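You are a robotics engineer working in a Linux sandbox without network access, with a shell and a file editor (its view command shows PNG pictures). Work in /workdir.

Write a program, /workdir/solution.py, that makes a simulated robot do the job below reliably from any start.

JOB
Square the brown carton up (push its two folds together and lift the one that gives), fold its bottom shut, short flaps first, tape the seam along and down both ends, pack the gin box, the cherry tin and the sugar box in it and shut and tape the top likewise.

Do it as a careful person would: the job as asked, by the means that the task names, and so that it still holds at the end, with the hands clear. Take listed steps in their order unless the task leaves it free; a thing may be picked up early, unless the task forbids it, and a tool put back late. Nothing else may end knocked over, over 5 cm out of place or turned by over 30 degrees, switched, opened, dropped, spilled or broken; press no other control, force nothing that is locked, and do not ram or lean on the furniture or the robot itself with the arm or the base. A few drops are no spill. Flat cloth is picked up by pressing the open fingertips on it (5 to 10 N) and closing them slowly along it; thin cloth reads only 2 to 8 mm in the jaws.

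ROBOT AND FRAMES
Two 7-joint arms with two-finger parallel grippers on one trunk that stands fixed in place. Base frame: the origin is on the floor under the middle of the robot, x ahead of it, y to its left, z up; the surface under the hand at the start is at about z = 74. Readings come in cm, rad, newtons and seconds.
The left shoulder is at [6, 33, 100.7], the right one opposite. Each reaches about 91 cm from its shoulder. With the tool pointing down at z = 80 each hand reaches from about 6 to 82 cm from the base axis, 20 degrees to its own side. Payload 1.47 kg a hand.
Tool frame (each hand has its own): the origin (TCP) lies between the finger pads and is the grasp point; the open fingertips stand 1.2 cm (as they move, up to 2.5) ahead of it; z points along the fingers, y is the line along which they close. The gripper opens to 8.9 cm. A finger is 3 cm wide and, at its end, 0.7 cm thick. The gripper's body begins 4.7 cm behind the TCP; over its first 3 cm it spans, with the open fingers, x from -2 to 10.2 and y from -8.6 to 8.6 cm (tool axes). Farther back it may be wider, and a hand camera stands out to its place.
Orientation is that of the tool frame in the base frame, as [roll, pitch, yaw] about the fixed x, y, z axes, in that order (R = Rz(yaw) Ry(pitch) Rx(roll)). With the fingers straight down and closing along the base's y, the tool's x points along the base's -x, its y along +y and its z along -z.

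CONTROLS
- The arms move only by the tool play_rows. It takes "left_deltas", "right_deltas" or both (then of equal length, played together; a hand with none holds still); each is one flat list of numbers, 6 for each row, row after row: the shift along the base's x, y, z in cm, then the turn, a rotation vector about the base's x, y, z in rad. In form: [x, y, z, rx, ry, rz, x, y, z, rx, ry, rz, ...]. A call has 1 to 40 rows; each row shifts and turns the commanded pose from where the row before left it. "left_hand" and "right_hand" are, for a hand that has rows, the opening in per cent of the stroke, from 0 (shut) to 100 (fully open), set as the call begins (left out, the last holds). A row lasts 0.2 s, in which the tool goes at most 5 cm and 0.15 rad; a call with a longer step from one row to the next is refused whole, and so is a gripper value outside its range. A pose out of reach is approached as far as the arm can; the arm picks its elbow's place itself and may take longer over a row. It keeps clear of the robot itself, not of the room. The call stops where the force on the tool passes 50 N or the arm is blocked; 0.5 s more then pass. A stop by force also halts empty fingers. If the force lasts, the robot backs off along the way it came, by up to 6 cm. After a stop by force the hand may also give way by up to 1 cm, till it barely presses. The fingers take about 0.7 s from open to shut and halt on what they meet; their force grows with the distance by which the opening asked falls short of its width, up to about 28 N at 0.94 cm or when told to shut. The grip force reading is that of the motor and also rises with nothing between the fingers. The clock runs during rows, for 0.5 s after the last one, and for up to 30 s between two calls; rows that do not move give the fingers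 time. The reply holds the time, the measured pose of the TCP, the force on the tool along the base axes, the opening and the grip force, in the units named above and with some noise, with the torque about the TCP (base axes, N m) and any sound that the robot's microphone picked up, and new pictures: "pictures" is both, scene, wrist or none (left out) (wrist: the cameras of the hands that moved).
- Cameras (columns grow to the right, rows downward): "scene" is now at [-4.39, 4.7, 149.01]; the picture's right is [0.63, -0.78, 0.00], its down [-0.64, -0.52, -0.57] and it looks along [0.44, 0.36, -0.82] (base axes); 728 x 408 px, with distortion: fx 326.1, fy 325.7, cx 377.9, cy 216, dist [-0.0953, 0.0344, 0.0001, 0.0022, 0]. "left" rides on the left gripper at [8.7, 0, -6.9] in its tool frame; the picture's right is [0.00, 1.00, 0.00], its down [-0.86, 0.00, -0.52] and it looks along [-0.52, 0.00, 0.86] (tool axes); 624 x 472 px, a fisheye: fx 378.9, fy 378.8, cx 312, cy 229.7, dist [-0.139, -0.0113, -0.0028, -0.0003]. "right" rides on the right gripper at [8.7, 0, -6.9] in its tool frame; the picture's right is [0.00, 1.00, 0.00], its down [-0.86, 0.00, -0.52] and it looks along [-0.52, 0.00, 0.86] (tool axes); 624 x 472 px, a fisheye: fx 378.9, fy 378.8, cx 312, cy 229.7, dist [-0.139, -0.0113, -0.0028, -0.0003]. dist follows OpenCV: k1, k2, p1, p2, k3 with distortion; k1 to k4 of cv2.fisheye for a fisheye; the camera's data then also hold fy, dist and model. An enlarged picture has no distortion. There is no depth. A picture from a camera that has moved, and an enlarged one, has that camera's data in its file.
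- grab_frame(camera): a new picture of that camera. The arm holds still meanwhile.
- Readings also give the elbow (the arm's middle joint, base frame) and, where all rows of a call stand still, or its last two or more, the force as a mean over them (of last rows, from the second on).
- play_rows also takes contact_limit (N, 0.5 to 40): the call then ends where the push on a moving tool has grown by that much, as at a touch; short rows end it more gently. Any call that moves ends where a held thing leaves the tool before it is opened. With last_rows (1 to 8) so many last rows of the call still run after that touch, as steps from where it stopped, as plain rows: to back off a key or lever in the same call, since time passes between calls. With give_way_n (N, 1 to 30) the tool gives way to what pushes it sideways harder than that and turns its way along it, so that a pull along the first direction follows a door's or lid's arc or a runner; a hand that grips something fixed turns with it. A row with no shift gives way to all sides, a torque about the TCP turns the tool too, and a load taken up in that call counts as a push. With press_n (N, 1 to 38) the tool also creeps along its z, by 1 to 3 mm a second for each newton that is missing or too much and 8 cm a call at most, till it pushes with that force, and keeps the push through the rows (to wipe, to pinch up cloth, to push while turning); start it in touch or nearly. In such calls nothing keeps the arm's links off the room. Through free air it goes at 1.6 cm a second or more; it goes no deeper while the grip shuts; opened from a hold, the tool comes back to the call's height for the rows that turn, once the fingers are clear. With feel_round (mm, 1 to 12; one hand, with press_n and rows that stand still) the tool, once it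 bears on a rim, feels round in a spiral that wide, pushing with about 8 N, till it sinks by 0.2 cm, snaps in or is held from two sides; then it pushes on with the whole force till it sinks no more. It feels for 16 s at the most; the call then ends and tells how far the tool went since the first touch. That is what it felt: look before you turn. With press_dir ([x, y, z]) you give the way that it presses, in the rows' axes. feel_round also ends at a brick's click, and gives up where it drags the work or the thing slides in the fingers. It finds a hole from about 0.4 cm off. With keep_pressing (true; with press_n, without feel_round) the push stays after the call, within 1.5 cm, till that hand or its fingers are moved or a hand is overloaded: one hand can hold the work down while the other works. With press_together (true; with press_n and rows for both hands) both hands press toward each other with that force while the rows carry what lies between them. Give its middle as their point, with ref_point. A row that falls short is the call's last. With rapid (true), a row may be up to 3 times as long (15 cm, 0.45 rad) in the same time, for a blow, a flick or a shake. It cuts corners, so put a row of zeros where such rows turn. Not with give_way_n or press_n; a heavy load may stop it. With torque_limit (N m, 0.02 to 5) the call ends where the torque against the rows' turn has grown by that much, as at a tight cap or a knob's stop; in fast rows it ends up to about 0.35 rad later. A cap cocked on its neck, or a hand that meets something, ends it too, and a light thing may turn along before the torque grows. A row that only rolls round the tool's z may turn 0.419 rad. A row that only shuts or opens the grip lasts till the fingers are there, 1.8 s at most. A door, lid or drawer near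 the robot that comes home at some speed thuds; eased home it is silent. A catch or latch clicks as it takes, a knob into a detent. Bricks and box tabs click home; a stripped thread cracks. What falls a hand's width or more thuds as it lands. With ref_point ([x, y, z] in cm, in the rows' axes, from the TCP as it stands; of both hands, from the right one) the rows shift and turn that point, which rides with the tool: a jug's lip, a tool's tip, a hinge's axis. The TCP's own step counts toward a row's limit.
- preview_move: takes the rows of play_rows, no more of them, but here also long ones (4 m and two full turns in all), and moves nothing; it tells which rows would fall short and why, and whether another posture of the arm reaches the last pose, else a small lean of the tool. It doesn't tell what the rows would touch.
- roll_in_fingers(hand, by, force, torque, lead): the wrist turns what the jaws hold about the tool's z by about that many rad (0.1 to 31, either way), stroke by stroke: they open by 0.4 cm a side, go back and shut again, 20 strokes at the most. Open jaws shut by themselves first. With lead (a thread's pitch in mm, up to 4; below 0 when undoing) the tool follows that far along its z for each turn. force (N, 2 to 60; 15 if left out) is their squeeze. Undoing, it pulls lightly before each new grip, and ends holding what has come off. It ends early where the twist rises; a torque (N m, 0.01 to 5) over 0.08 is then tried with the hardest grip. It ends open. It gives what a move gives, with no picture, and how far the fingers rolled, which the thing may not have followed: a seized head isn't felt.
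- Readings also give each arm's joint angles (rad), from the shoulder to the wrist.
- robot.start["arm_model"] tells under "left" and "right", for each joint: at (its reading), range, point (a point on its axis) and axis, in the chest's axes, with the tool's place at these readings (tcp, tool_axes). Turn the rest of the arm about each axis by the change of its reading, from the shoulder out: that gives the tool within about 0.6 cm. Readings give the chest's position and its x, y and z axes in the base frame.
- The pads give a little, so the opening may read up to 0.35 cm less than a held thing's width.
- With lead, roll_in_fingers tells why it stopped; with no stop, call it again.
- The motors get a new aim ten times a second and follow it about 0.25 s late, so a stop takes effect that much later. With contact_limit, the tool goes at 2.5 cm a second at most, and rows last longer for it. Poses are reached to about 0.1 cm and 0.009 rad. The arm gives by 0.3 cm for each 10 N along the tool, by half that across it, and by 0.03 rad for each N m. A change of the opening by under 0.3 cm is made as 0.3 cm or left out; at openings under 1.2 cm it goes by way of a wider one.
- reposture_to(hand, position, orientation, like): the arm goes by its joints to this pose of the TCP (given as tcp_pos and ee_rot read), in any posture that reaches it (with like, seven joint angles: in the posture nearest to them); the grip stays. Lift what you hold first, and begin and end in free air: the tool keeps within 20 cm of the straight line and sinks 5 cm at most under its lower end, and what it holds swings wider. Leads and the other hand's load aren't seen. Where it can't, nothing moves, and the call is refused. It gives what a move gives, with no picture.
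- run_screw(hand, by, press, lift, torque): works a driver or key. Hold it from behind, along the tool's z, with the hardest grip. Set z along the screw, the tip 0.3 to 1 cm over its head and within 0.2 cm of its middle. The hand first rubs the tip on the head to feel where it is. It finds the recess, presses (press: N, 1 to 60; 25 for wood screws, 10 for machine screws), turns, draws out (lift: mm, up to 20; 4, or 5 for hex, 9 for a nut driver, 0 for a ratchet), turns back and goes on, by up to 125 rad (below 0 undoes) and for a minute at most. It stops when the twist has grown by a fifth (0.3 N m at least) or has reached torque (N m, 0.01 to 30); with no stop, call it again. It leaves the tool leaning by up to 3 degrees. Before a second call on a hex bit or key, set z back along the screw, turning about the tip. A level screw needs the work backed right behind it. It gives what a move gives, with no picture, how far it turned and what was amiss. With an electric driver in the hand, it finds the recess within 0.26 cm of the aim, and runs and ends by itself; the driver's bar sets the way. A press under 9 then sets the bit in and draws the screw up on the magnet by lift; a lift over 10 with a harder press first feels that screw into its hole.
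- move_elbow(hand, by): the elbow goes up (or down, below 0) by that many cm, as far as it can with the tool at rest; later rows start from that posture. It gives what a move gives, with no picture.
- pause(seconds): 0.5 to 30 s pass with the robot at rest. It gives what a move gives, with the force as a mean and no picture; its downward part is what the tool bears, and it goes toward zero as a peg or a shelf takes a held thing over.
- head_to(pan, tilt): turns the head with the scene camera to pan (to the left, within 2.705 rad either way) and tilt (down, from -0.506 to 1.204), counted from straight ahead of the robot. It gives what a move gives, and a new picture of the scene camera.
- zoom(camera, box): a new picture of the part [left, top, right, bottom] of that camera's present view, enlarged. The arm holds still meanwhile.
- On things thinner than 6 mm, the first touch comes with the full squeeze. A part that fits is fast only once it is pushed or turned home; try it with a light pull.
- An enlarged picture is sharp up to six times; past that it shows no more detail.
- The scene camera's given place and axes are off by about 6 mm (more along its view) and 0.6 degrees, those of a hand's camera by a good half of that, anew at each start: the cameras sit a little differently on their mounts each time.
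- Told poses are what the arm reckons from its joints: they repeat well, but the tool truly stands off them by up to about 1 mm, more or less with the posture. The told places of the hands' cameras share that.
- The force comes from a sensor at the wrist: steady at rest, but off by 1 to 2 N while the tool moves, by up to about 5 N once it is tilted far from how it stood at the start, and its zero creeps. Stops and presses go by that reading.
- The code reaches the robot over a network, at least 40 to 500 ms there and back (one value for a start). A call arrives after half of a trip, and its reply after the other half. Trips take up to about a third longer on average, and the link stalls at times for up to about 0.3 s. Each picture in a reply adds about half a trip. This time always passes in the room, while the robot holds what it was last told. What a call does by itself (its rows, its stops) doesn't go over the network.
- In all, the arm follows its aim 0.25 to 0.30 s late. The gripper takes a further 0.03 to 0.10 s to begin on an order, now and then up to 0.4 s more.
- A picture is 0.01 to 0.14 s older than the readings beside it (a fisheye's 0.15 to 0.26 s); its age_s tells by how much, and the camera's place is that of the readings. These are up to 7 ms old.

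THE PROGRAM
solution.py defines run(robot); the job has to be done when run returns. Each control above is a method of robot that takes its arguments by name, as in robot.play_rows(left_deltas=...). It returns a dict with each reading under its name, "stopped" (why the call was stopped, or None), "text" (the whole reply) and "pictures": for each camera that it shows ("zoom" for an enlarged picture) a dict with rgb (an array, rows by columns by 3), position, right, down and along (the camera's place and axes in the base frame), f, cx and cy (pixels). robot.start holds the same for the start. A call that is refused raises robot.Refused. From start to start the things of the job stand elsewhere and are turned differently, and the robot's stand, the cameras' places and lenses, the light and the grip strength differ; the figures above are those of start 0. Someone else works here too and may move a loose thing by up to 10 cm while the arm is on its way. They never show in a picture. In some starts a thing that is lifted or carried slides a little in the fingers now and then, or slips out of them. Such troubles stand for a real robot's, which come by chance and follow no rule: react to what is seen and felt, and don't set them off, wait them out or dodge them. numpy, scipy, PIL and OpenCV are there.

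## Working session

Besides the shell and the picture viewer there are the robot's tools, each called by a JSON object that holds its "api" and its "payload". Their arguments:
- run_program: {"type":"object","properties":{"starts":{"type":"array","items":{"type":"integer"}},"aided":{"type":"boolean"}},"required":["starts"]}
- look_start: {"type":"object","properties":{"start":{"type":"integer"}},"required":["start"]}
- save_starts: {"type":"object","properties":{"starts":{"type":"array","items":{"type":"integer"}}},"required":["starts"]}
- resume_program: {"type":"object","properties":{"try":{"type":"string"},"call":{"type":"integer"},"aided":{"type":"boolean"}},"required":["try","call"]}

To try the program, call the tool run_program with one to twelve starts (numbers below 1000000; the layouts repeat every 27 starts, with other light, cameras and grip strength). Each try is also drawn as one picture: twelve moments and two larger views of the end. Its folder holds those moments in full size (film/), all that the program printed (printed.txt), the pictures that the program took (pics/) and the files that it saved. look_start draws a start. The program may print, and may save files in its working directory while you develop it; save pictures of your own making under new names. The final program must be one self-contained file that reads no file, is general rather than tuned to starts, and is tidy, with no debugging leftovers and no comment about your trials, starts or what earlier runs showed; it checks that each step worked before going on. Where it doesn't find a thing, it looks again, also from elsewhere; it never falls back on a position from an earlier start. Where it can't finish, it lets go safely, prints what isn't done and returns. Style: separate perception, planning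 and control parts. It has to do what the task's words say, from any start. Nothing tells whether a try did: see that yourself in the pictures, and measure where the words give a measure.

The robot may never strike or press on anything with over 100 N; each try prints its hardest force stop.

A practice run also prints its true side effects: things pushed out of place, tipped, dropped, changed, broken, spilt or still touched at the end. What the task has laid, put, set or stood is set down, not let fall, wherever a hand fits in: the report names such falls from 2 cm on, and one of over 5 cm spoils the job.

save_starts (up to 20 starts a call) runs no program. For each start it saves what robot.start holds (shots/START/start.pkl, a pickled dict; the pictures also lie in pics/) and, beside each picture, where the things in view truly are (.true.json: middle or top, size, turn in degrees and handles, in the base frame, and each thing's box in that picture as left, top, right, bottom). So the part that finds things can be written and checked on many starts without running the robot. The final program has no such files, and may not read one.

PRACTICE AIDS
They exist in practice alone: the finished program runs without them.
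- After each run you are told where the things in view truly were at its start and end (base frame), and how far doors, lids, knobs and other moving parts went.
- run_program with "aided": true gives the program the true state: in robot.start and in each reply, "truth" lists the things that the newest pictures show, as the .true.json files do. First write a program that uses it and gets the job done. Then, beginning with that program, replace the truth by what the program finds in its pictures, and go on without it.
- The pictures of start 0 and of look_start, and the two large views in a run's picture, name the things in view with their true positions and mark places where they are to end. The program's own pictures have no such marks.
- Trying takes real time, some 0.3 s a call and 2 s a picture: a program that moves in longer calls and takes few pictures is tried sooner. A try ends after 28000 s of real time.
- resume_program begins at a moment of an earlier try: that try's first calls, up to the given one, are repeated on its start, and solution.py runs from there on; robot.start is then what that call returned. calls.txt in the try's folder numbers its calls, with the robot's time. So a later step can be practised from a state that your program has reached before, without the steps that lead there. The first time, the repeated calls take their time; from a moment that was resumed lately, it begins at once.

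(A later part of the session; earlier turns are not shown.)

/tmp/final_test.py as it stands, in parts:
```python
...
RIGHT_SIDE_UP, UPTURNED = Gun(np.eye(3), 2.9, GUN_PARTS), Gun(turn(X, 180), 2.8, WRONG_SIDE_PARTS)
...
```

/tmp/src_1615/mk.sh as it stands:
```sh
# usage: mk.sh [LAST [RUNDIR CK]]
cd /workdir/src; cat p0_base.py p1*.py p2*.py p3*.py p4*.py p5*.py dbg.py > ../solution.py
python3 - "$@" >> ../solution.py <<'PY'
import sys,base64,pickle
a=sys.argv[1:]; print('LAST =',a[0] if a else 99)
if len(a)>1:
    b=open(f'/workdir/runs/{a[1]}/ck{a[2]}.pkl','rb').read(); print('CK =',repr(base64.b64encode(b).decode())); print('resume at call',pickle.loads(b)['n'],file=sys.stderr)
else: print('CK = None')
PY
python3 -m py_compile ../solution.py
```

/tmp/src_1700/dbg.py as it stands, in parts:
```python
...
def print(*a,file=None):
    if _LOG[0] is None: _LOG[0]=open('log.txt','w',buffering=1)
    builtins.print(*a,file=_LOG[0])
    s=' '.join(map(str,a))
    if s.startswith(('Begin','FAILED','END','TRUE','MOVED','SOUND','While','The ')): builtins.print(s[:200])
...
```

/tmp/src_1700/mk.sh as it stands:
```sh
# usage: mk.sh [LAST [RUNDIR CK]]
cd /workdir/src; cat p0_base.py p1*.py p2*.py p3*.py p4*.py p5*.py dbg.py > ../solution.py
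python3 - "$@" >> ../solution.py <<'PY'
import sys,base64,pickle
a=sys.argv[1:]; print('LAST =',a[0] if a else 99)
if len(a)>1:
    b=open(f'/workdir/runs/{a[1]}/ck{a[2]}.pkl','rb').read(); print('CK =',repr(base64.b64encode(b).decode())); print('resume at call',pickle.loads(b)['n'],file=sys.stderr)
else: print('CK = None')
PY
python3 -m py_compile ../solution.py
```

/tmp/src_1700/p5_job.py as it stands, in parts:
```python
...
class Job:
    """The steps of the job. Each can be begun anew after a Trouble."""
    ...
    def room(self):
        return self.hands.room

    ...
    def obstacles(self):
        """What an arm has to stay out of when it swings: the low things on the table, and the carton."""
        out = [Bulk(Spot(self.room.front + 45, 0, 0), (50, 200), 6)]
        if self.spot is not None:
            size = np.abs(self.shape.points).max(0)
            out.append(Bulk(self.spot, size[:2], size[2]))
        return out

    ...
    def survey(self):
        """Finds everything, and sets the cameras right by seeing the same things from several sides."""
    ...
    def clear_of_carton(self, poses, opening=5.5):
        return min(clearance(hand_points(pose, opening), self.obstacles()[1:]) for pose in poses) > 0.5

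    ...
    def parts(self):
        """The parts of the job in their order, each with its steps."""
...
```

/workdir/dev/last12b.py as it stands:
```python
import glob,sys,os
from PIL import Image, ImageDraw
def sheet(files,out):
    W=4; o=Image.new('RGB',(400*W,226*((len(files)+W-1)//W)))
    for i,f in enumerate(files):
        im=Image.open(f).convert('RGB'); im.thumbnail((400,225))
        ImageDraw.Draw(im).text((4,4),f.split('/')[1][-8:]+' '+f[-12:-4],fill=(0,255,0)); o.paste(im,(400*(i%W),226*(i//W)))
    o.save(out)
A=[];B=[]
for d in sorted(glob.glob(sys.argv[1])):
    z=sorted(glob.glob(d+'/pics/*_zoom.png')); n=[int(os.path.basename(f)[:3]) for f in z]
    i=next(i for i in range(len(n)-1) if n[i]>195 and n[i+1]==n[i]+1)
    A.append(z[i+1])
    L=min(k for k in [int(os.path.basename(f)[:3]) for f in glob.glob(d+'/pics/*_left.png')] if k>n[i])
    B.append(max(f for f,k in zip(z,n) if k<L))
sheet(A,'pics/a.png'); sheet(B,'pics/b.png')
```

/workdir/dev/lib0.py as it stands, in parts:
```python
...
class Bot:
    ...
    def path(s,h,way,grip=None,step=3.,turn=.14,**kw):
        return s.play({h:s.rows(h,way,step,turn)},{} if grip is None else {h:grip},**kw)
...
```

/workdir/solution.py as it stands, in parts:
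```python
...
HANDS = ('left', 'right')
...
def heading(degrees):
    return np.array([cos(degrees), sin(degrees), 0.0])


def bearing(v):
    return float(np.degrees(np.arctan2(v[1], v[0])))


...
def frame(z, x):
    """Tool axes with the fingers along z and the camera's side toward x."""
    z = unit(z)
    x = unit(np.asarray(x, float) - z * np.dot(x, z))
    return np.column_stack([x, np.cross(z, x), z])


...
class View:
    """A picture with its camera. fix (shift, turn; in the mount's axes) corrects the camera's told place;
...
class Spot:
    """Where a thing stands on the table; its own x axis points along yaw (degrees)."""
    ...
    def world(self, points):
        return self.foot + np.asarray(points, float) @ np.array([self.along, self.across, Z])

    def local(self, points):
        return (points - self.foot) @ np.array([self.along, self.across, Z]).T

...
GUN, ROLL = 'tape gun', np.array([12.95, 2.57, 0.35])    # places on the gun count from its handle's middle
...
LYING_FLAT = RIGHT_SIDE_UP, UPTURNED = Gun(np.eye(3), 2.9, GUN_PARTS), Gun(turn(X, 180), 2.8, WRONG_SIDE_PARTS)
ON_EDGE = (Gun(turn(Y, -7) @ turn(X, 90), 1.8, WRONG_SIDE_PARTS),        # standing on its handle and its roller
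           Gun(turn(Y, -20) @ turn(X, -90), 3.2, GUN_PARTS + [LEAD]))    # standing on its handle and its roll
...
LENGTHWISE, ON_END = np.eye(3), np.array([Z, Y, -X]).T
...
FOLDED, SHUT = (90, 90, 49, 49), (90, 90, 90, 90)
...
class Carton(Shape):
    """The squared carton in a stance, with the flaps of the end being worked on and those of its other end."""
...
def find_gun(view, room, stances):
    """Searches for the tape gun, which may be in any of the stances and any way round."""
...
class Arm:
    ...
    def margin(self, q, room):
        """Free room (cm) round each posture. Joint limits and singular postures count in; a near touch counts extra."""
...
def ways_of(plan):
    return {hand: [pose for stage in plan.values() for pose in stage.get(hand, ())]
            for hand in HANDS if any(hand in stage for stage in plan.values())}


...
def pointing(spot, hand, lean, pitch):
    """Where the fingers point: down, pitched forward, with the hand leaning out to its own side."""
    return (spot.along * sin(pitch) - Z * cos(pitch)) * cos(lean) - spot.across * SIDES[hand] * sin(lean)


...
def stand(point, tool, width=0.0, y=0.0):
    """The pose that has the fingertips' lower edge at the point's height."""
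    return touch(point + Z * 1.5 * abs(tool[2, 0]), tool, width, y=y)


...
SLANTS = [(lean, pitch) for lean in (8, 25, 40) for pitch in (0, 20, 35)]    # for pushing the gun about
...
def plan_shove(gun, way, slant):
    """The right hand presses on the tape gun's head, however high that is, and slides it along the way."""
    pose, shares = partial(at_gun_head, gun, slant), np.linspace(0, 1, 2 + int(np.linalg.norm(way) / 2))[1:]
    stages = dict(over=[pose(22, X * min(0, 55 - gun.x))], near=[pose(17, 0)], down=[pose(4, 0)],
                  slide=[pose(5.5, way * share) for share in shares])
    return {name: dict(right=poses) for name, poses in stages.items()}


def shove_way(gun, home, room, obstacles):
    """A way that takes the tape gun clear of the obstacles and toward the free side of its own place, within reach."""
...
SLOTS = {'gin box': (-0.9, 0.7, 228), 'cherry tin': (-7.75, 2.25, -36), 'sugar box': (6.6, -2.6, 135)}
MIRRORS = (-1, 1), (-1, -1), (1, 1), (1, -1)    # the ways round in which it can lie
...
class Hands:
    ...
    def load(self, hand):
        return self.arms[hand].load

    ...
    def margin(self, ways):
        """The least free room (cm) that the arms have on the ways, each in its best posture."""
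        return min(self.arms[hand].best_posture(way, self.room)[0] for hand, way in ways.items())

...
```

View /workdir/pics/a.png

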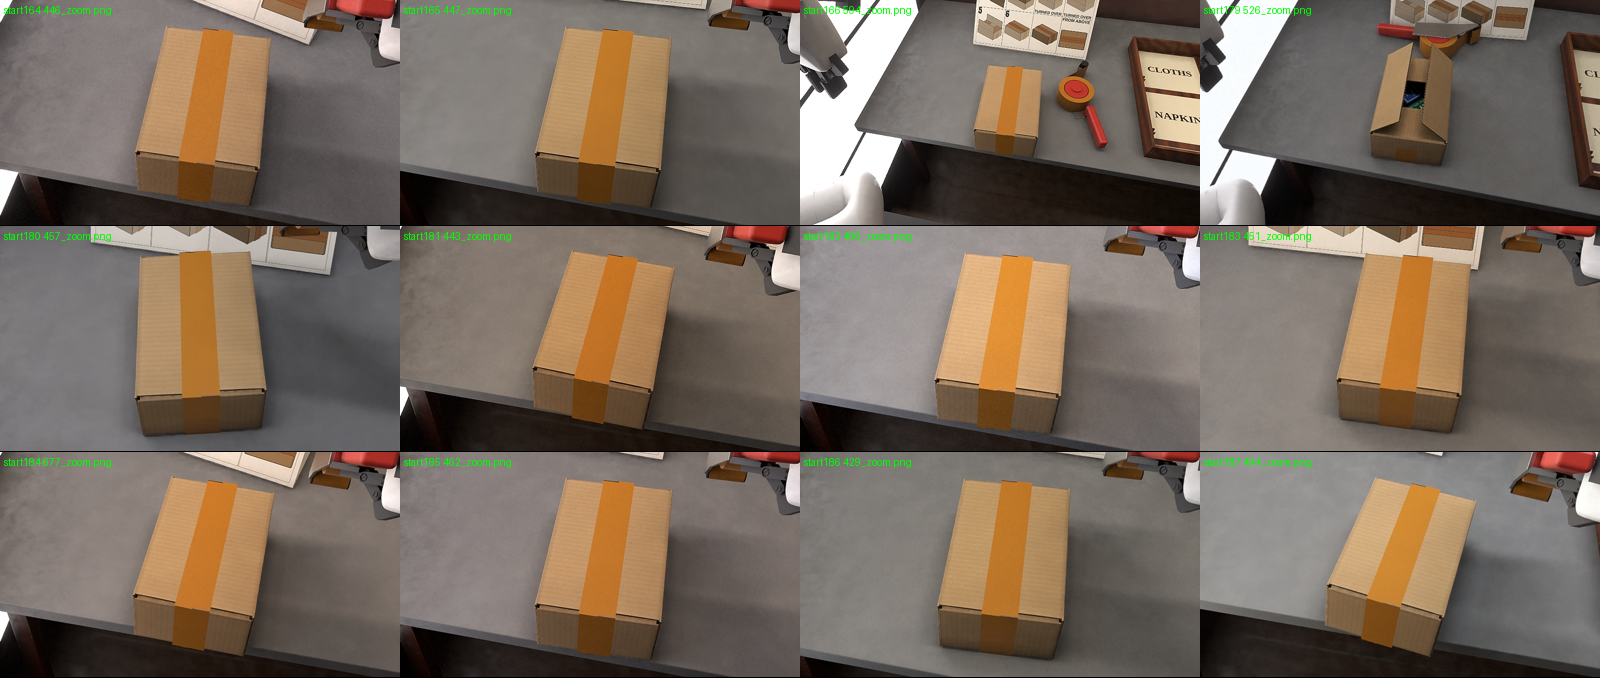

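View /workdir/pics/b.png

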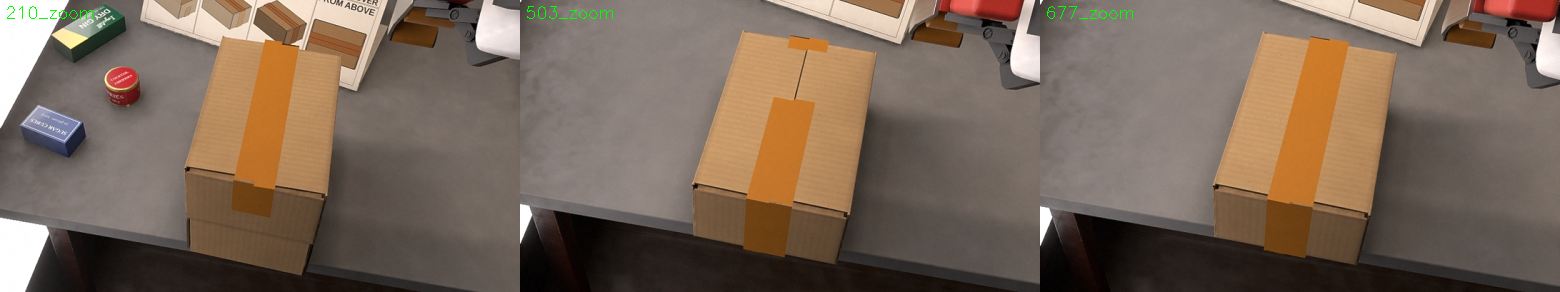

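```bash
cd /workdir && cat > dev/rebuild.py <<'E'
import sys,json,glob,pickle; sys.path.insert(0,'/workdir')
from solution import *
from PIL import Image
d=sys.argv[1]
def pic(f):
    j=json.load(open(f[:-4]+'.json')); j['rgb']=np.array(Image.open(f).convert('RGB')); return j
files=[f for f in sorted(glob.glob(d+'/pics/*.png')) if not f.split('/')[-1].startswith('000')]
class R:
    Refused=KeyError
    start=pickle.load(open(sorted(glob.glob('/workdir/shots/*/start.pkl'))[0],'rb'))
    def nxt(s,**k):
        f=files.pop(0); return dict(pictures={f[:-4].split('_')[-1]:pic(f)})
    head_to=grab_frame=zoom=nxt
job=Job(R()); job.park=lambda *a:None; job.swing=lambda *a:None; job.hands.grip=lambda *a:None
job.survey(); print(job.room,job.gun_home)
job.shape=Carton(LENGTHWISE,FOLDED,SHUT); job.spot=Spot(49.6,5.9,2); job.things={GUN:job.gun_home}
v=View(pic(d+'/pics/505_zoom.png'),job.eyes.fix['scene'],job.eyes.edges,View(job.eyes.wide,job.eyes.fix['scene'],job.eyes.edges).mount)
m=find_gun(v,job.room,LYING_FLAT+ON_EDGE); print(m.spot,m.quality,m.shape is UPTURNED)
t=lambda p:(p.x,p.y,p.yaw)
import os; os.makedirs('/workdir/runs/x179',exist_ok=True)
pickle.dump(dict(n=443,k=17,things={GUN:t(job.gun_home)},spot=t(job.spot),shape=(LENGTHWISE,FOLDED,SHUT),room=(job.room.front,job.room.left,t(job.room.leaflet)),aim=job.hands.aim,fix=job.eyes.fix,
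  wide={**{a:b for a,b in job.eyes.wide.items() if a!='rgb'},'rgb':job.eyes.wide['rgb'].shape},home=t(job.gun_home),more=dict(packed=list(SLOTS),mirror=MIRRORS[0])),open('/workdir/runs/x179/ck17.pkl','wb'))
print([getattr(s,'__name__','p') for _,p in job.parts() for s in p][18])
gun=m.spot; way=shove_way(gun,job.gun_home,job.room,job.obstacles()[1:]); print('way',way,'head',gun.world((ROLL[0],0,0)))
import solution
for hand in HANDS:
  for cam in (-Y,Y,-X):
    o=[]
    for sl in SLANTS:
        solution.at_gun_head=lambda gun,slant,height,shift: stand(gun.world((ROLL[0],0,height))+shift,frame(pointing(Spot(0,0,0),hand,*slant),cam))
        p=plan_shove(gun,way,sl); w=ways_of(p)['right']
        o.append('%s%.1f'%('' if job.clear_of_carton(p['down']['right'],0) else 'x',job.hands.margin({hand:w})))
    print(hand,cam,o)
E
time python3 dev/rebuild.py runs/089_start179; grep -n "at_gun_head\|plan_shove\|def shove_gun" src/*.py; sed -n '/def shove_gun/,/def set_gun_down/p' src/p5_job.py
```

```text
Room(front=32.5, left=51.5, leaflet=Spot(x=np.float64(80.75), y=np.float64(-2.875), yaw=5)) Spot(x=np.float64(49.592388001013106), y=np.float64(-22.527119897846326), yaw=np.float64(3.500472208423461))
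Spot(x=np.float64(79.33581312363307), y=np.float64(15.448351271406974), yaw=np.float64(-84.02890533994734)) 0.768180530701549 True
tape
way [-10.         -17.32050808   0.        ] head [80.68295915  2.56861146 74.        ]
left [-0. -1. -0.] ['-28.9', '-10.9', '-6.9', '-26.2', '-11.0', '-7.3', '-24.0', '-11.6', '-8.2']
left [0. 1. 0.] ['-28.9', '-10.9', '-6.9', '-26.2', '-11.0', '-7.3', '-23.6', '-11.6', '-8.2']
left [-1. -0. -0.] ['-28.8', '-21.6', '-1.6', '-26.1', '-6.0', '-4.4', '-24.4', '-8.3', '-7.0']
right [-0. -1. -0.] ['-31.3', '-22.3', '-6.7', '-27.7', '-10.4', '-6.6', '-25.4', '-10.6', '-7.2']
right [0. 1. 0.] ['-31.1', '-22.3', '-6.7', '-27.7', '-10.4', '-6.6', '-24.6', '-10.6', '-7.2']
right [-1. -0. -0.] ['-31.3', '-22.3', '0.3', '-54.1', '-3.6', '-2.1', '-44.4', '-5.9', '-4.7']
src/p3_plan.py:380:def at_gun_head(gun, slant, height, shift):
src/p3_plan.py:387:    pose, start = partial(at_gun_head, gun, slant), gun.across * side * -6.5
src/p3_plan.py:400:def plan_shove(gun, way, slant):
src/p3_plan.py:402:    pose, shares = partial(at_gun_head, gun, slant), np.linspace(0, 1, 2 + int(np.linalg.norm(way) / 2))[1:]
src/p5_job.py:497:    def shove_gun(self):
src/p5_job.py:502:        plan_for = partial(plan_shove, gun, shove_way(gun, home, self.room, self.obstacles()[1:]))
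    def shove_gun(self):
        """Slides the tape gun out into the open; it may be leaning on something."""
        hands, gun, home = self.hands, self.things[GUN], self.gun_home
        if gun.world((ROLL[0], 0, 0))[1] < home.y - 16:
            raise Trouble('the tape gun lies among other things')
        plan_for = partial(plan_shove, gun, shove_way(gun, home, self.room, self.obstacles()[1:]))
        slants = [slant for slant in SLANTS if self.clear_of_carton(plan_for(slant)['down']['right'], 0)]
        plan = plan_for(self.choose(plan_for, slants or SLANTS[-3:]))
        log('shove', gun, plan_for.args[1], slants[:1]); snap(self)
        self.swing('right', ways_of(plan)['right'])
        hands.grip('right', 0)
        hands.ease(plan['near'], 4)
        if hands.move(plan['down'], contact_limit=3):
            raise Trouble('the tape gun is not under the fingers')
        with suppress(Trouble):    # it may topple from under the fingers
            hands.drag(plan['slide'], 8)
        show(hands, 'shoved'); snap(self)
        self.withdraw()

    def set_gun_right(self, stance):
        """Lays the tape gun so that the hand can take it up for work."""
        if stance not in LYING_FLAT or self.gun_misses > 1:
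            self.gun_misses = min(self.gun_misses, 1)
            if not self.topple_gun(stance):
                self.shove_gun()
            stance = self.locate(GUN)
        if stance not in LYING_FLAT:
            raise Trouble('the tape gun does not lie flat in the open')
        if stance is UPTURNED or not self.can_take_gun():
            self.hoist_gun(stance)
            self.lay_gun_out()

    def set_gun_down(self, down):
real	0m9.340s
user	0m9.396s
sys	0m0.084s
```

```bash
cd /workdir && python3 - <<'E'
from PIL import Image
a=Image.open('runs/089_start179/pics/504_zoom.png').convert('RGB'); print(a.size)
w,h=a.size; a=a.crop((int(w*.35),0,int(w*.9),int(h*.5))); a=a.resize((900,int(900*a.size[1]/a.size[0])),Image.LANCZOS)
b=Image.open('runs/089_start179/pics/499_right.png').convert('RGB')
o=Image.new('RGB',(1524,480)); o.paste(a,(0,0)); o.paste(b,(900,0)); o.save('pics/a.png')
E
```

```text
(728, 409)
```

View /workdir/pics/a.png

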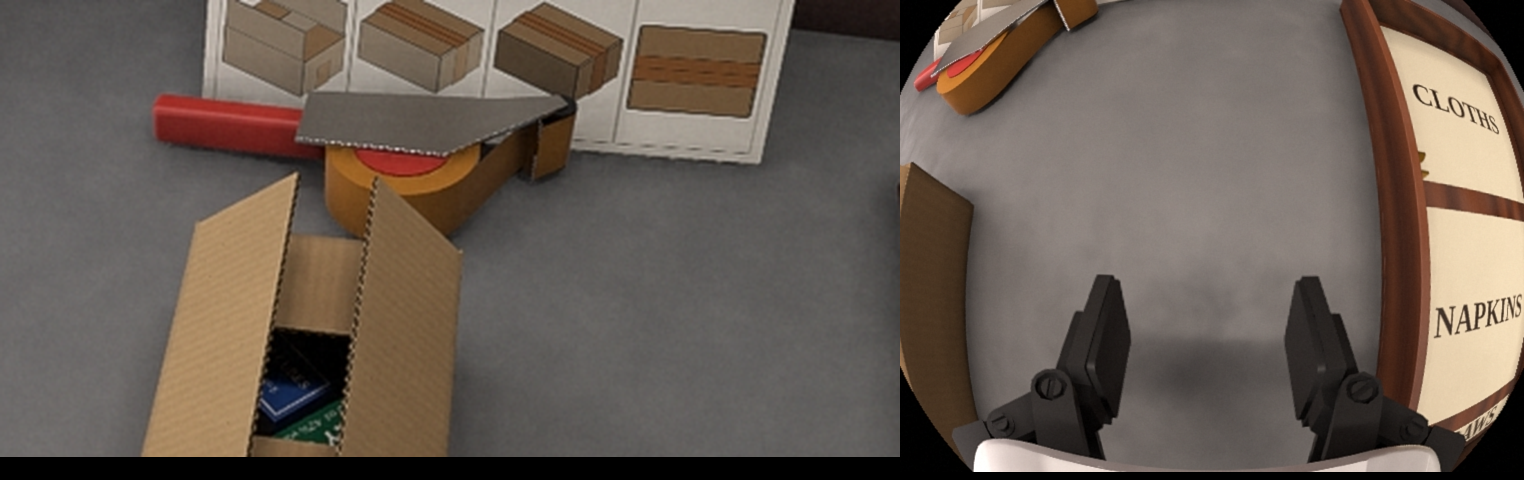

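```bash
cd /workdir && cp -r src /tmp/src_1850 && cat > /tmp/t.py <<'E'
exec(open('/workdir/dev/rebuild.py').read().split('import solution\n')[0])
import solution
for back in (0,2):
 for hand in ('right',):
  for cam in (X,-X):
    o=[]
    for sl in [(l,p) for l in (0,8,20) for p in (28,35,42,50)]:
        solution.at_gun_head=lambda gun,slant,height,shift: stand(gun.world((ROLL[0],0,height))+shift-X*back,frame(pointing(Spot(0,0,0),hand,*slant),cam))
        p=plan_shove(gun,way,sl); w=ways_of(p)['right']
        o.append('%s:%s%s%.1f'%(sl,'' if job.clear_of_carton(p['down']['right'],0) else 'x','' if job.clear_of_carton(w,0) else 'y',job.hands.margin({hand:w})))
    print(back,hand,cam,*o)
E
python3 /tmp/t.py runs/089_start179 | tail -4; sed -n 376,408p src/p3_plan.py
```

```text
0 right [1. 0. 0.] (0, 28):-20.9 (0, 35):-0.6 (0, 42):0.2 (0, 50):y0.9 (8, 28):-0.7 (8, 35):0.3 (8, 42):1.1 (8, 50):y1.5 (20, 28):-1.9 (20, 35):-1.3 (20, 42):-0.8 (20, 50):-0.5
0 right [-1. -0. -0.] (0, 28):y-20.9 (0, 35):y-0.6 (0, 42):y0.2 (0, 50):y0.9 (8, 28):-0.7 (8, 35):y0.3 (8, 42):y1.1 (8, 50):y1.5 (20, 28):-1.9 (20, 35):y-1.3 (20, 42):y-0.8 (20, 50):y-0.5
2 right [1. 0. 0.] (0, 28):2.6 (0, 35):y2.8 (0, 42):y3.0 (0, 50):xy3.2 (8, 28):2.8 (8, 35):3.0 (8, 42):y3.2 (8, 50):y3.2 (20, 28):2.2 (20, 35):2.6 (20, 42):2.7 (20, 50):y2.8
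2 right [-1. -0. -0.] (0, 28):y2.6 (0, 35):y2.8 (0, 42):y3.0 (0, 50):xy3.2 (8, 28):y2.8 (8, 35):y3.0 (8, 42):y3.2 (8, 50):xy3.3 (20, 28):y2.1 (20, 35):y2.6 (20, 42):y2.7 (20, 50):xy2.2

SLANTS = [(lean, pitch) for lean in (8, 25, 40) for pitch in (0, 20, 35)]    # for pushing the gun about


def at_gun_head(gun, slant, height, shift):
    """The pose that has the right hand's fingertips at that height, shifted from the middle of the tape gun's head."""
    return stand(gun.world((ROLL[0], 0, height)) + shift, frame(pointing(Spot(0, 0, 0), 'right', *slant), -Y))


def plan_topple(gun, side, slant):
    """The right hand sweeps the tape gun, which stands on edge, over to that side."""
    pose, start = partial(at_gun_head, gun, slant), gun.across * side * -6.5
    stages = dict(over=[pose(24, start + X * min(0, 55 - gun.x))], down=[pose(18, start), pose(8.5, start)],
                  sweep=[pose(8.5, gun.across * side * 5)])
    return {name: dict(right=poses) for name, poses in stages.items()}


def topple_sides(stance, gun, home, obstacles):
    """The sides to which the tape gun has room to fall; first that on which it would lie right side up."""
    better = -stance.axes[1, 2]
    landings = {side: gun.world([(ROLL[0], 8 * side, 0)]) for side in (better, -better)}
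    return [side for side, place in landings.items() if clearance(place, obstacles) > 4 and place[0, 1] > home.y - 11]


def plan_shove(gun, way, slant):
    """The right hand presses on the tape gun's head, however high that is, and slides it along the way."""
    pose, shares = partial(at_gun_head, gun, slant), np.linspace(0, 1, 2 + int(np.linalg.norm(way) / 2))[1:]
    stages = dict(over=[pose(22, X * min(0, 55 - gun.x))], near=[pose(17, 0)], down=[pose(4, 0)],
                  slide=[pose(5.5, way * share) for share in shares])
    return {name: dict(right=poses) for name, poses in stages.items()}


def shove_way(gun, home, room, obstacles):
```

```bash
cd /workdir && python3 - <<'E'
def sub(f,a,b):
    s=open(f).read(); assert s.count(a)==1,(a,s.count(a)); open(f,'w').write(s.replace(a,b))
P3,P5='src/p3_plan.py','src/p5_job.py'
sub(P3,'''SLANTS = [(lean, pitch) for lean in (8, 25, 40) for pitch in (0, 20, 35)]    # for pushing the gun about
''','''# For pushing the gun about: the hand's lean and pitch, and its camera's bearing. The far ones fit in at the leaflet.
SLANTS = [(lean, pitch, -90) for lean in (8, 25, 40) for pitch in (0, 20, 35)]
FAR_SLANTS = [(lean, pitch, 0) for lean in (8, 20) for pitch in (28, 35)]
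''')
sub(P3,'''    return stand(gun.world((ROLL[0], 0, height)) + shift, frame(pointing(Spot(0, 0, 0), 'right', *slant), -Y))
''','''    lean, pitch, camera = slant
    tool = frame(pointing(Spot(0, 0, 0), 'right', lean, pitch), heading(camera))
    return stand(gun.world((ROLL[0], 0, height)) + shift, tool)
''')
sub(P3,'''def plan_shove(gun, way, slant):
    """The right hand presses on the tape gun's head, however high that is, and slides it along the way."""
''','''def plan_shove(gun, way, room, slant):
    """The right hand presses on the tape gun's head, however high that is, and slides it along the way.
    Right at the leaflet, it presses a little nearer to the robot."""
    free = -room.leaflet.local(gun.world(X * ROLL[0]))[0]
    gun = Spot(gun.x - np.interp(free, (2, 4), (2, 0)), gun.y, gun.yaw)
''')
sub(P5,'''shove_way(gun, home, self.room, self.obstacles()[1:]))
        slants = [slant for slant in SLANTS if self''','''shove_way(gun, home, self.room, self.obstacles()[1:]), self.room)
        slants = [slant for slant in SLANTS + FAR_SLANTS if self''')
E
sh src/mk.sh 99 x179 17 && echo 'FRESH = 443' >> solution.py && sed -n '441,445p' runs/089_start179/calls.txt
```

```text
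441 871.0 s play_rows
442 872.0 s play_rows
443 875.0 s reposture_to
444 875.2 s zoom
445 880.0 s reposture_to
resume at call 443
```

{"api": "resume_program", "payload": {"try": "089_start179", "call": 443, "aided": true}}

```text
start 179: the program ran to its end; ended at 919 s after 60 calls; force stops 8, the hardest at 72 N; side effects: kit sugar on the floor; picture: runs/090_start179/film.png
truly, at the start (base frame, cm): brown carton middle [50.8, 13.4, 74.2], turned -75.0 degrees; gin box middle [72.8, 44.0, 75.7], turned -76.0 degrees; brown carton inside top [46.5, 12.3, 82.3], turned -75.0 degrees; cherry tin middle [44.6, 40.4, 76.0], turned 13.0 degrees; sugar box middle [44.5, 32.6, 75.7], turned -3.0 degrees; brown carton back bottom flap middle [46.1, -4.4, 75.1], turned to 0.0 degrees (shut 90.0, open 0.0); brown carton front bottom flap middle [41.9, 11.0, 74.2], turned to 0.0 degrees (shut 90.0, open 0.0); brown carton left bottom flap middle [41.3, 15.0, 74.8], turned to 0.0 degrees (shut 90.0, open 0.0); brown carton back wall middle [54.9, -2.0, 75.1], turned to 178.0 degrees (shut 90.0, open 0.0); brown carton left wall middle [49.7, 17.3, 74.8], turned to 2.0 degrees (shut 90.0, open 0.0); brown carton back top flap middle [63.8, 0.4, 75.1], turned to 0.0 degrees (shut 90.0, open 0.0); brown carton front top flap middle [59.6, 15.8, 74.2], turned to 0.0 degrees (shut 90.0, open 0.0); brown carton left top flap middle [58.1, 19.6, 74.8], turned to 0.0 degrees (shut 90.0, open 0.0); red tape gun middle [58.6, -20.3, 76.9], turned 3.0 degrees
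truly, at the end (base frame, cm): brown carton middle [37.6, 17.2, 74.2], turned 52.0 degrees; gin box middle [52.2, 10.9, 75.7], turned -49.0 degrees; brown carton inside top [41.1, 14.4, 82.3], turned 52.0 degrees; cherry tin middle [36.5, 38.4, 76.0], turned 26.0 degrees; sugar box middle [28.4, 18.7, 2.5], turned 163.0 degrees; brown carton back top flap middle [30.6, 23.0, 90.5], turned to 1.0 degrees (shut 90.0, open 0.0); brown carton back wall middle [37.8, 17.3, 90.5], turned to 90.8 degrees (shut 90.0, open 0.0); brown carton right top flap middle [38.4, 32.3, 82.3], turned to -0.8 degrees (shut 90.0, open 0.0); brown carton left top flap middle [23.3, 13.2, 82.4], turned to 1.0 degrees (shut 90.0, open 0.0); brown carton back bottom flap middle [43.8, 12.6, 87.4], turned to 49.6 degrees (shut 90.0, open 0.0); brown carton left wall middle [30.2, 7.7, 82.4], turned to 89.2 degrees (shut 90.0, open 0.0); brown carton front top flap middle [30.5, 22.8, 74.5], turned to 5.1 degrees (shut 90.0, open 0.0); brown carton left bottom flap middle [36.5, 7.9, 82.3], turned to 87.4 degrees (shut 90.0, open 0.0)
truly, parts that move: brown carton back bottom flap turns from 90 (shut) to 0 (open) degrees: 0 at the start, 0 to 90.3 on the way, 49.6 at the end; brown carton front bottom flap turns from 90 (shut) to 0 (open) degrees: 0 at the start, -0.2 to 90.5 on the way, 44.9 at the end; brown carton left bottom flap turns from 90 (shut) to 0 (open) degrees: 0 at the start, 0 to 150.3 on the way, 87.4 at the end; brown carton back wall turns from 90 (shut) to 0 (open) degrees: 178 at the start, 45 to 178 on the way, 90.8 at the end; brown carton left wall turns from 90 (shut) to 0 (open) degrees: 2 at the start, 2 to 135 on the way, 89.2 at the end; brown carton back top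 flap turns from 90 (shut) to 0 (open) degrees: 0 at the start, -2.6 to 4.3 on the way, 1 at the end; brown carton front top flap turns from 90 (shut) to 0 (open) degrees: 0 at the start, -1.1 to 14.4 on the way, 5.1 at the end; brown carton left top flap turns from 90 (shut) to 0 (open) degrees: 0 at the start, -1.3 to 1.7 on the way, 1 at the end
Beginning a step anew: the left arm has no posture for its next move.
Beginning a step anew: the carton is not to be seen in the shape that it should have.
Beginning a step anew: the left arm has no posture for its next move.
Beginning a step anew: the left arm has no posture for its next move.
Beginning a step anew: the carton is not to be seen in the shape that it should have.
Beginning a step anew: the left arm has no posture for its next move.
Beginning a step anew: the left arm has no posture for its next move.
Beginning a step anew: the carton is not to be seen in the shape that it should have.
Beginning a step anew: the left arm has no posture for its next move.
FAILED in 18 tape
END after 18 tape call 503 real 102
```

```bash
cd /workdir; head -20 runs/090_start179/log.txt | cut -c1-200; paste <(awk '{print $1,$2,$4}' runs/089_start179/calls.txt) <(awk '{print $1,$2,$4}' runs/090_start179/calls.txt) | awk '{d=$5-$2; if (NR%25==0 || (d-p>0.6||p-d>0.6)&&n++<8) print $0, d; p=d}' | head -40
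```

```text
== 18 tape call 443 t 872.4
carton (49.6 5.9 2.0) -> (38.7 18.6 69.0) q0.60 h0.00 k-0.31 err 0.96 1.39 z82.3 yaw 42.4
carton (49.6 5.9 2.0) -> (38.7 18.4 66.8) q0.60 h0.00 k-0.31 err 1.02 1.14 z82.3 yaw 40.3
choose [4.78]
choose [-24.17 -25.96 -21.64]
swing left -20.64 [ 0.08 -2.02  1.05  3.09  0.82  1.52  2.73] 1
Beginning a step anew: the left arm has no posture for its next move.
Traceback (most recent call last):
  File "solution.py", line 1659, in swing
    self.hands.swing(hand, way, self.obstacles())
    ~~~~~~~~~~~~~~~~^^^^^^^^^^^^^^^^^^^^^^^^^^^^^
  File "solution.py", line 1577, in swing
    raise Trouble(f'the {hand} arm has no posture for its next move')
<run_path>.Trouble: the left arm has no posture for its next move

TROUBLE t 872.4 | l [22.98, 31.99, 116.04] F[-0.2, -0.7, 0.0] w1.99 | r [22.96, -32.96, 115.98] F[0.7, 0.3, 1.0] w1.99
  # TROUBLE bB=50 bW=91 fT=5 lB=87 lW=89 | ([37.6, 17.2, 74.2], 52.0, 0)
carton (38.7 18.4 66.8) -> (38.6 18.5 68.0) q0.60 h0.00 k1.00 err 0.93 1.23 z82.3 yaw 41.4
carton (38.7 18.4 66.8) -> (38.7 18.3 66.4) q0.60 h0.00 k1.00 err 1.01 1.03 z82.3 yaw 39.8
Beginning a step anew: the carton is not to be seen in the shape that it should have.
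25 47.3 reposture_to	25 47.3 reposture_to 0
50 84.8 play_rows	50 84.8 play_rows 0
75 144.2 play_rows	75 144.2 play_rows 0
100 200.8 reposture_to	100 200.8 reposture_to 0
125 237.3 zoom	125 237.3 zoom 0
150 294.8 play_rows	150 294.8 play_rows 0
156 313.3 play_rows	156 318.3 play_rows 5
157 329.0 play_rows	157 333.3 play_rows 4.3
174 353.8 play_rows	174 355.5 play_rows 1.7
175 354.6 play_rows	175 356.4 play_rows 1.8
184 366.1 play_rows	184 367.2 play_rows 1.1
188 375.9 play_rows	188 376.1 play_rows 0.2
193 386.0 play_rows	193 386.8 play_rows 0.8
199 391.4 play_rows	199 392.9 play_rows 1.5
200 394.0 play_rows	200 395.5 play_rows 1.5
223 431.4 play_rows	223 434.0 play_rows 2.6
225 438.8 play_rows	225 441.4 play_rows 2.6
250 487.2 play_rows	250 488.9 play_rows 1.7
275 540.4 play_rows	275 536.3 play_rows -4.1
300 584.0 grab_frame	300 582.0 grab_frame -2
325 635.2 grab_frame	325 634.7 grab_frame -0.5
350 681.8 play_rows	350 682.1 play_rows 0.3
375 746.2 play_rows	375 744.7 play_rows -1.5
400 796.6 play_rows	400 795.1 play_rows -1.5
425 845.4 play_rows	425 843.7 play_rows -1.7
450 888.4 play_rows	450 877.3 zoom -11.1
475 914.5 play_rows	475 895.5 zoom -19
	500 915.2 zoom -915.2
```

View /workdir/runs/090_start179/film.png

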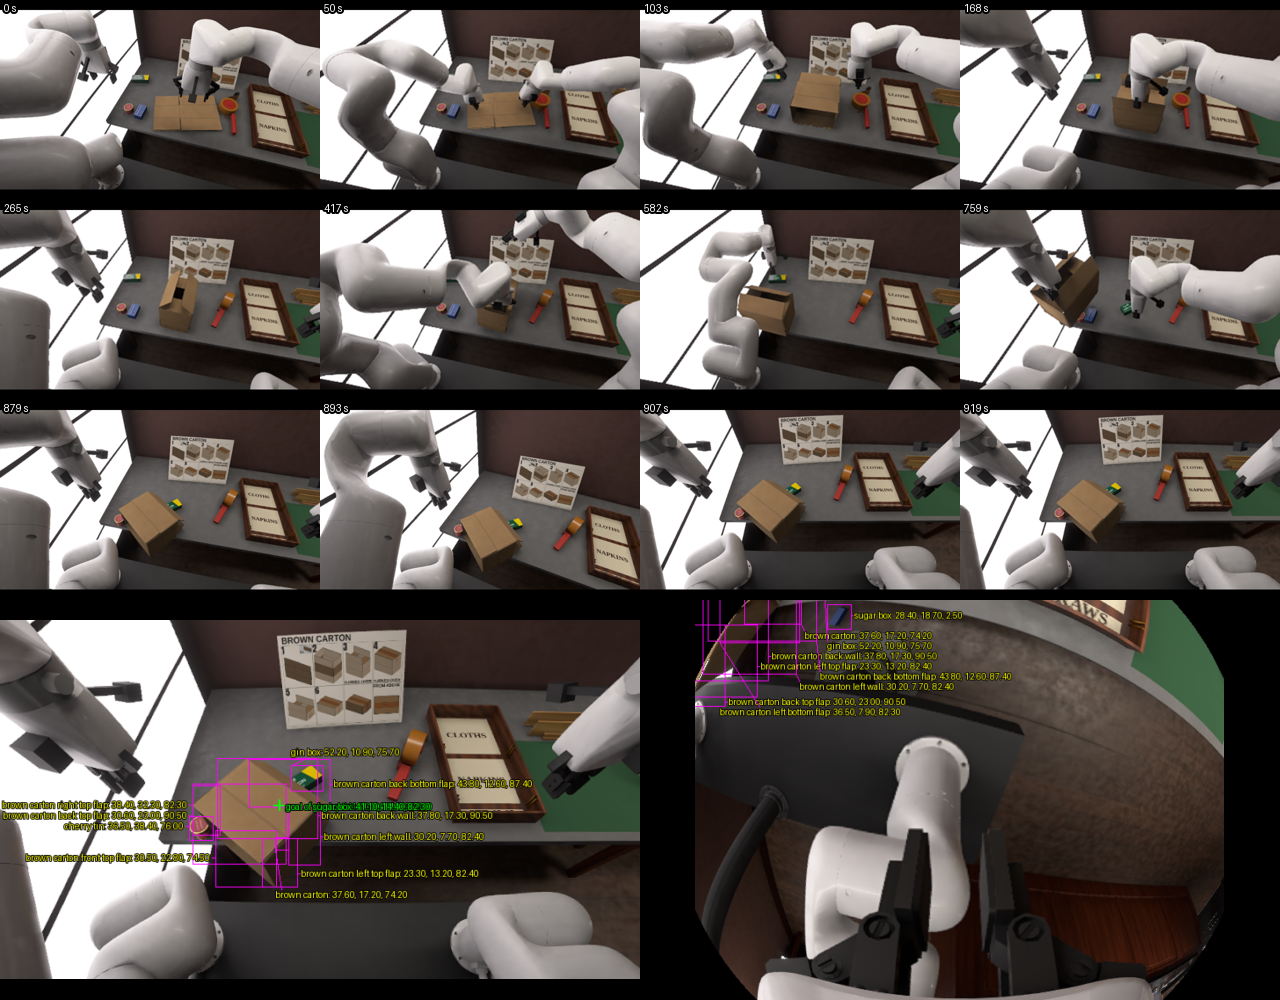

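```bash
cd /workdir && cp /tmp/src_1850/p3_plan.py /tmp/src_1850/p5_job.py src/ && python3 src/final.py && cmp solution.py /tmp/solution_089.py && cmp solution.py runs/089_start187/solution.py && echo SAME_AS_TESTED && grep -c "open(\|pickle\|truth" solution.py; python3 dev/last12b.py 'runs/089_*'; for d in runs/087_* runs/089_*; do echo ${d: -3} gun $(grep -c "right hand): the held" $d/printed.txt) good $(grep -c "left hand): the held" $d/printed.txt); done | awk '$3+$5>0' | tr '\n' ';'
```

```text
2412 lines; long: []
SAME_AS_TESTED
0
141 gun 0 good 1;144 gun 1 good 0;151 gun 1 good 0;164 gun 1 good 0;166 gun 2 good 1;179 gun 2 good 0;183 gun 0 good 1;184 gun 2 good 0;Traceback (most recent call last):
  File "/workdir/dev/last12b.py", line 14, in <module>
    L=min(k for k in [int(os.path.basename(f)[:3]) for f in glob.glob(d+'/pics/*_left.png')] if k>n[i])
ValueError: min() iterable argument is empty
```

View /workdir/pics/a.png

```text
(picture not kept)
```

View /workdir/pics/b.png

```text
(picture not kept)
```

```bash
cd /workdir && sed -i 's/n\[i\]>195/n[i]>175/' dev/last12b.py && python3 dev/last12b.py 'runs/089_*' && echo ok
```

```text
ok
```

View /workdir/pics/a.png

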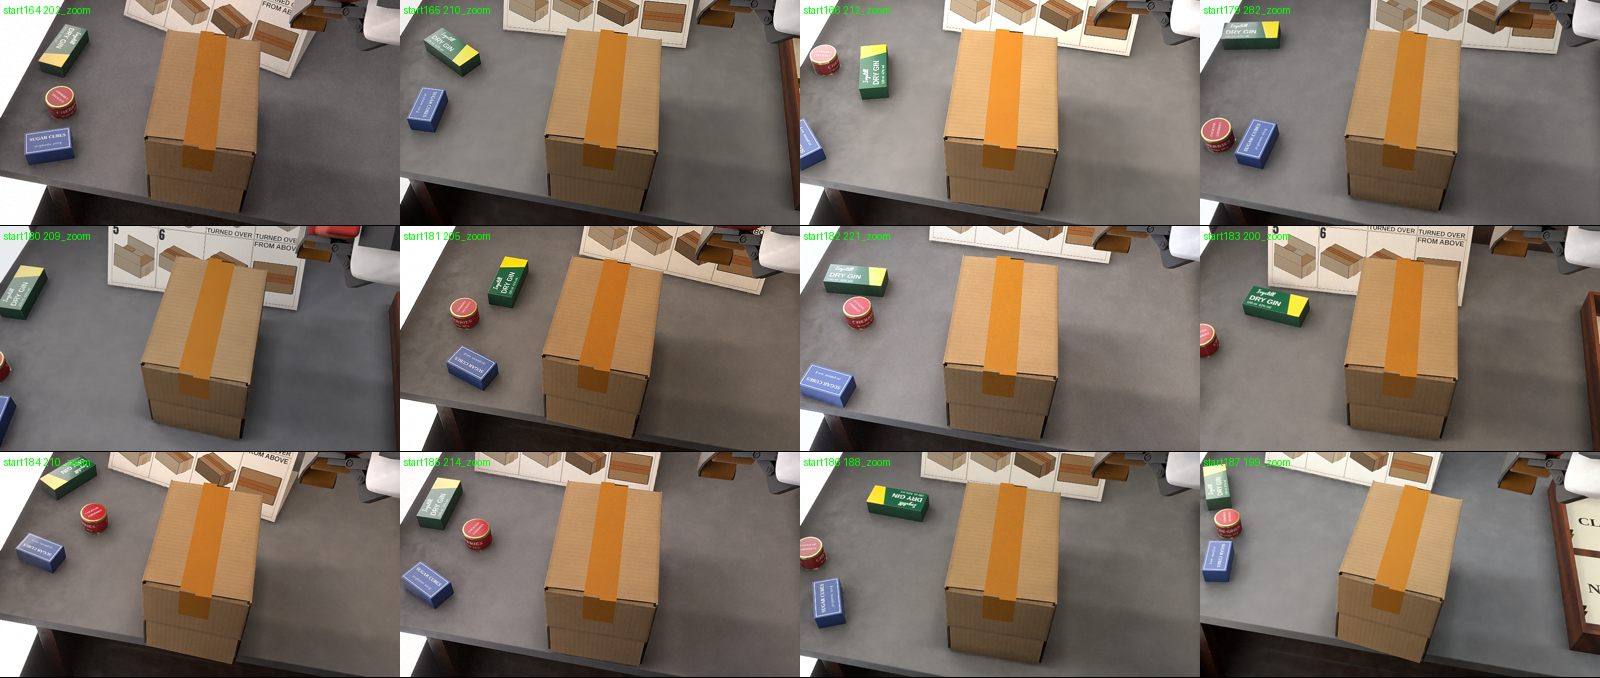

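View /workdir/pics/b.png

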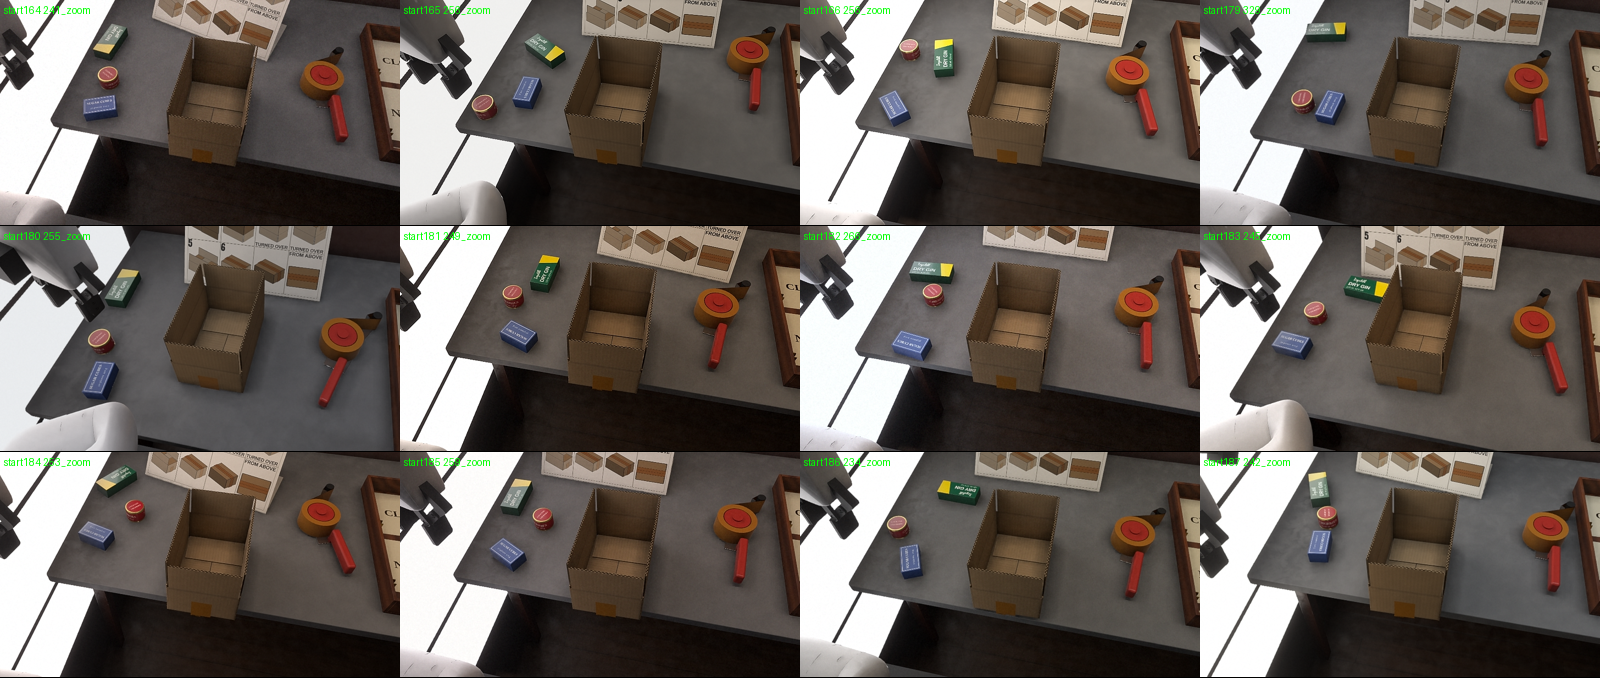

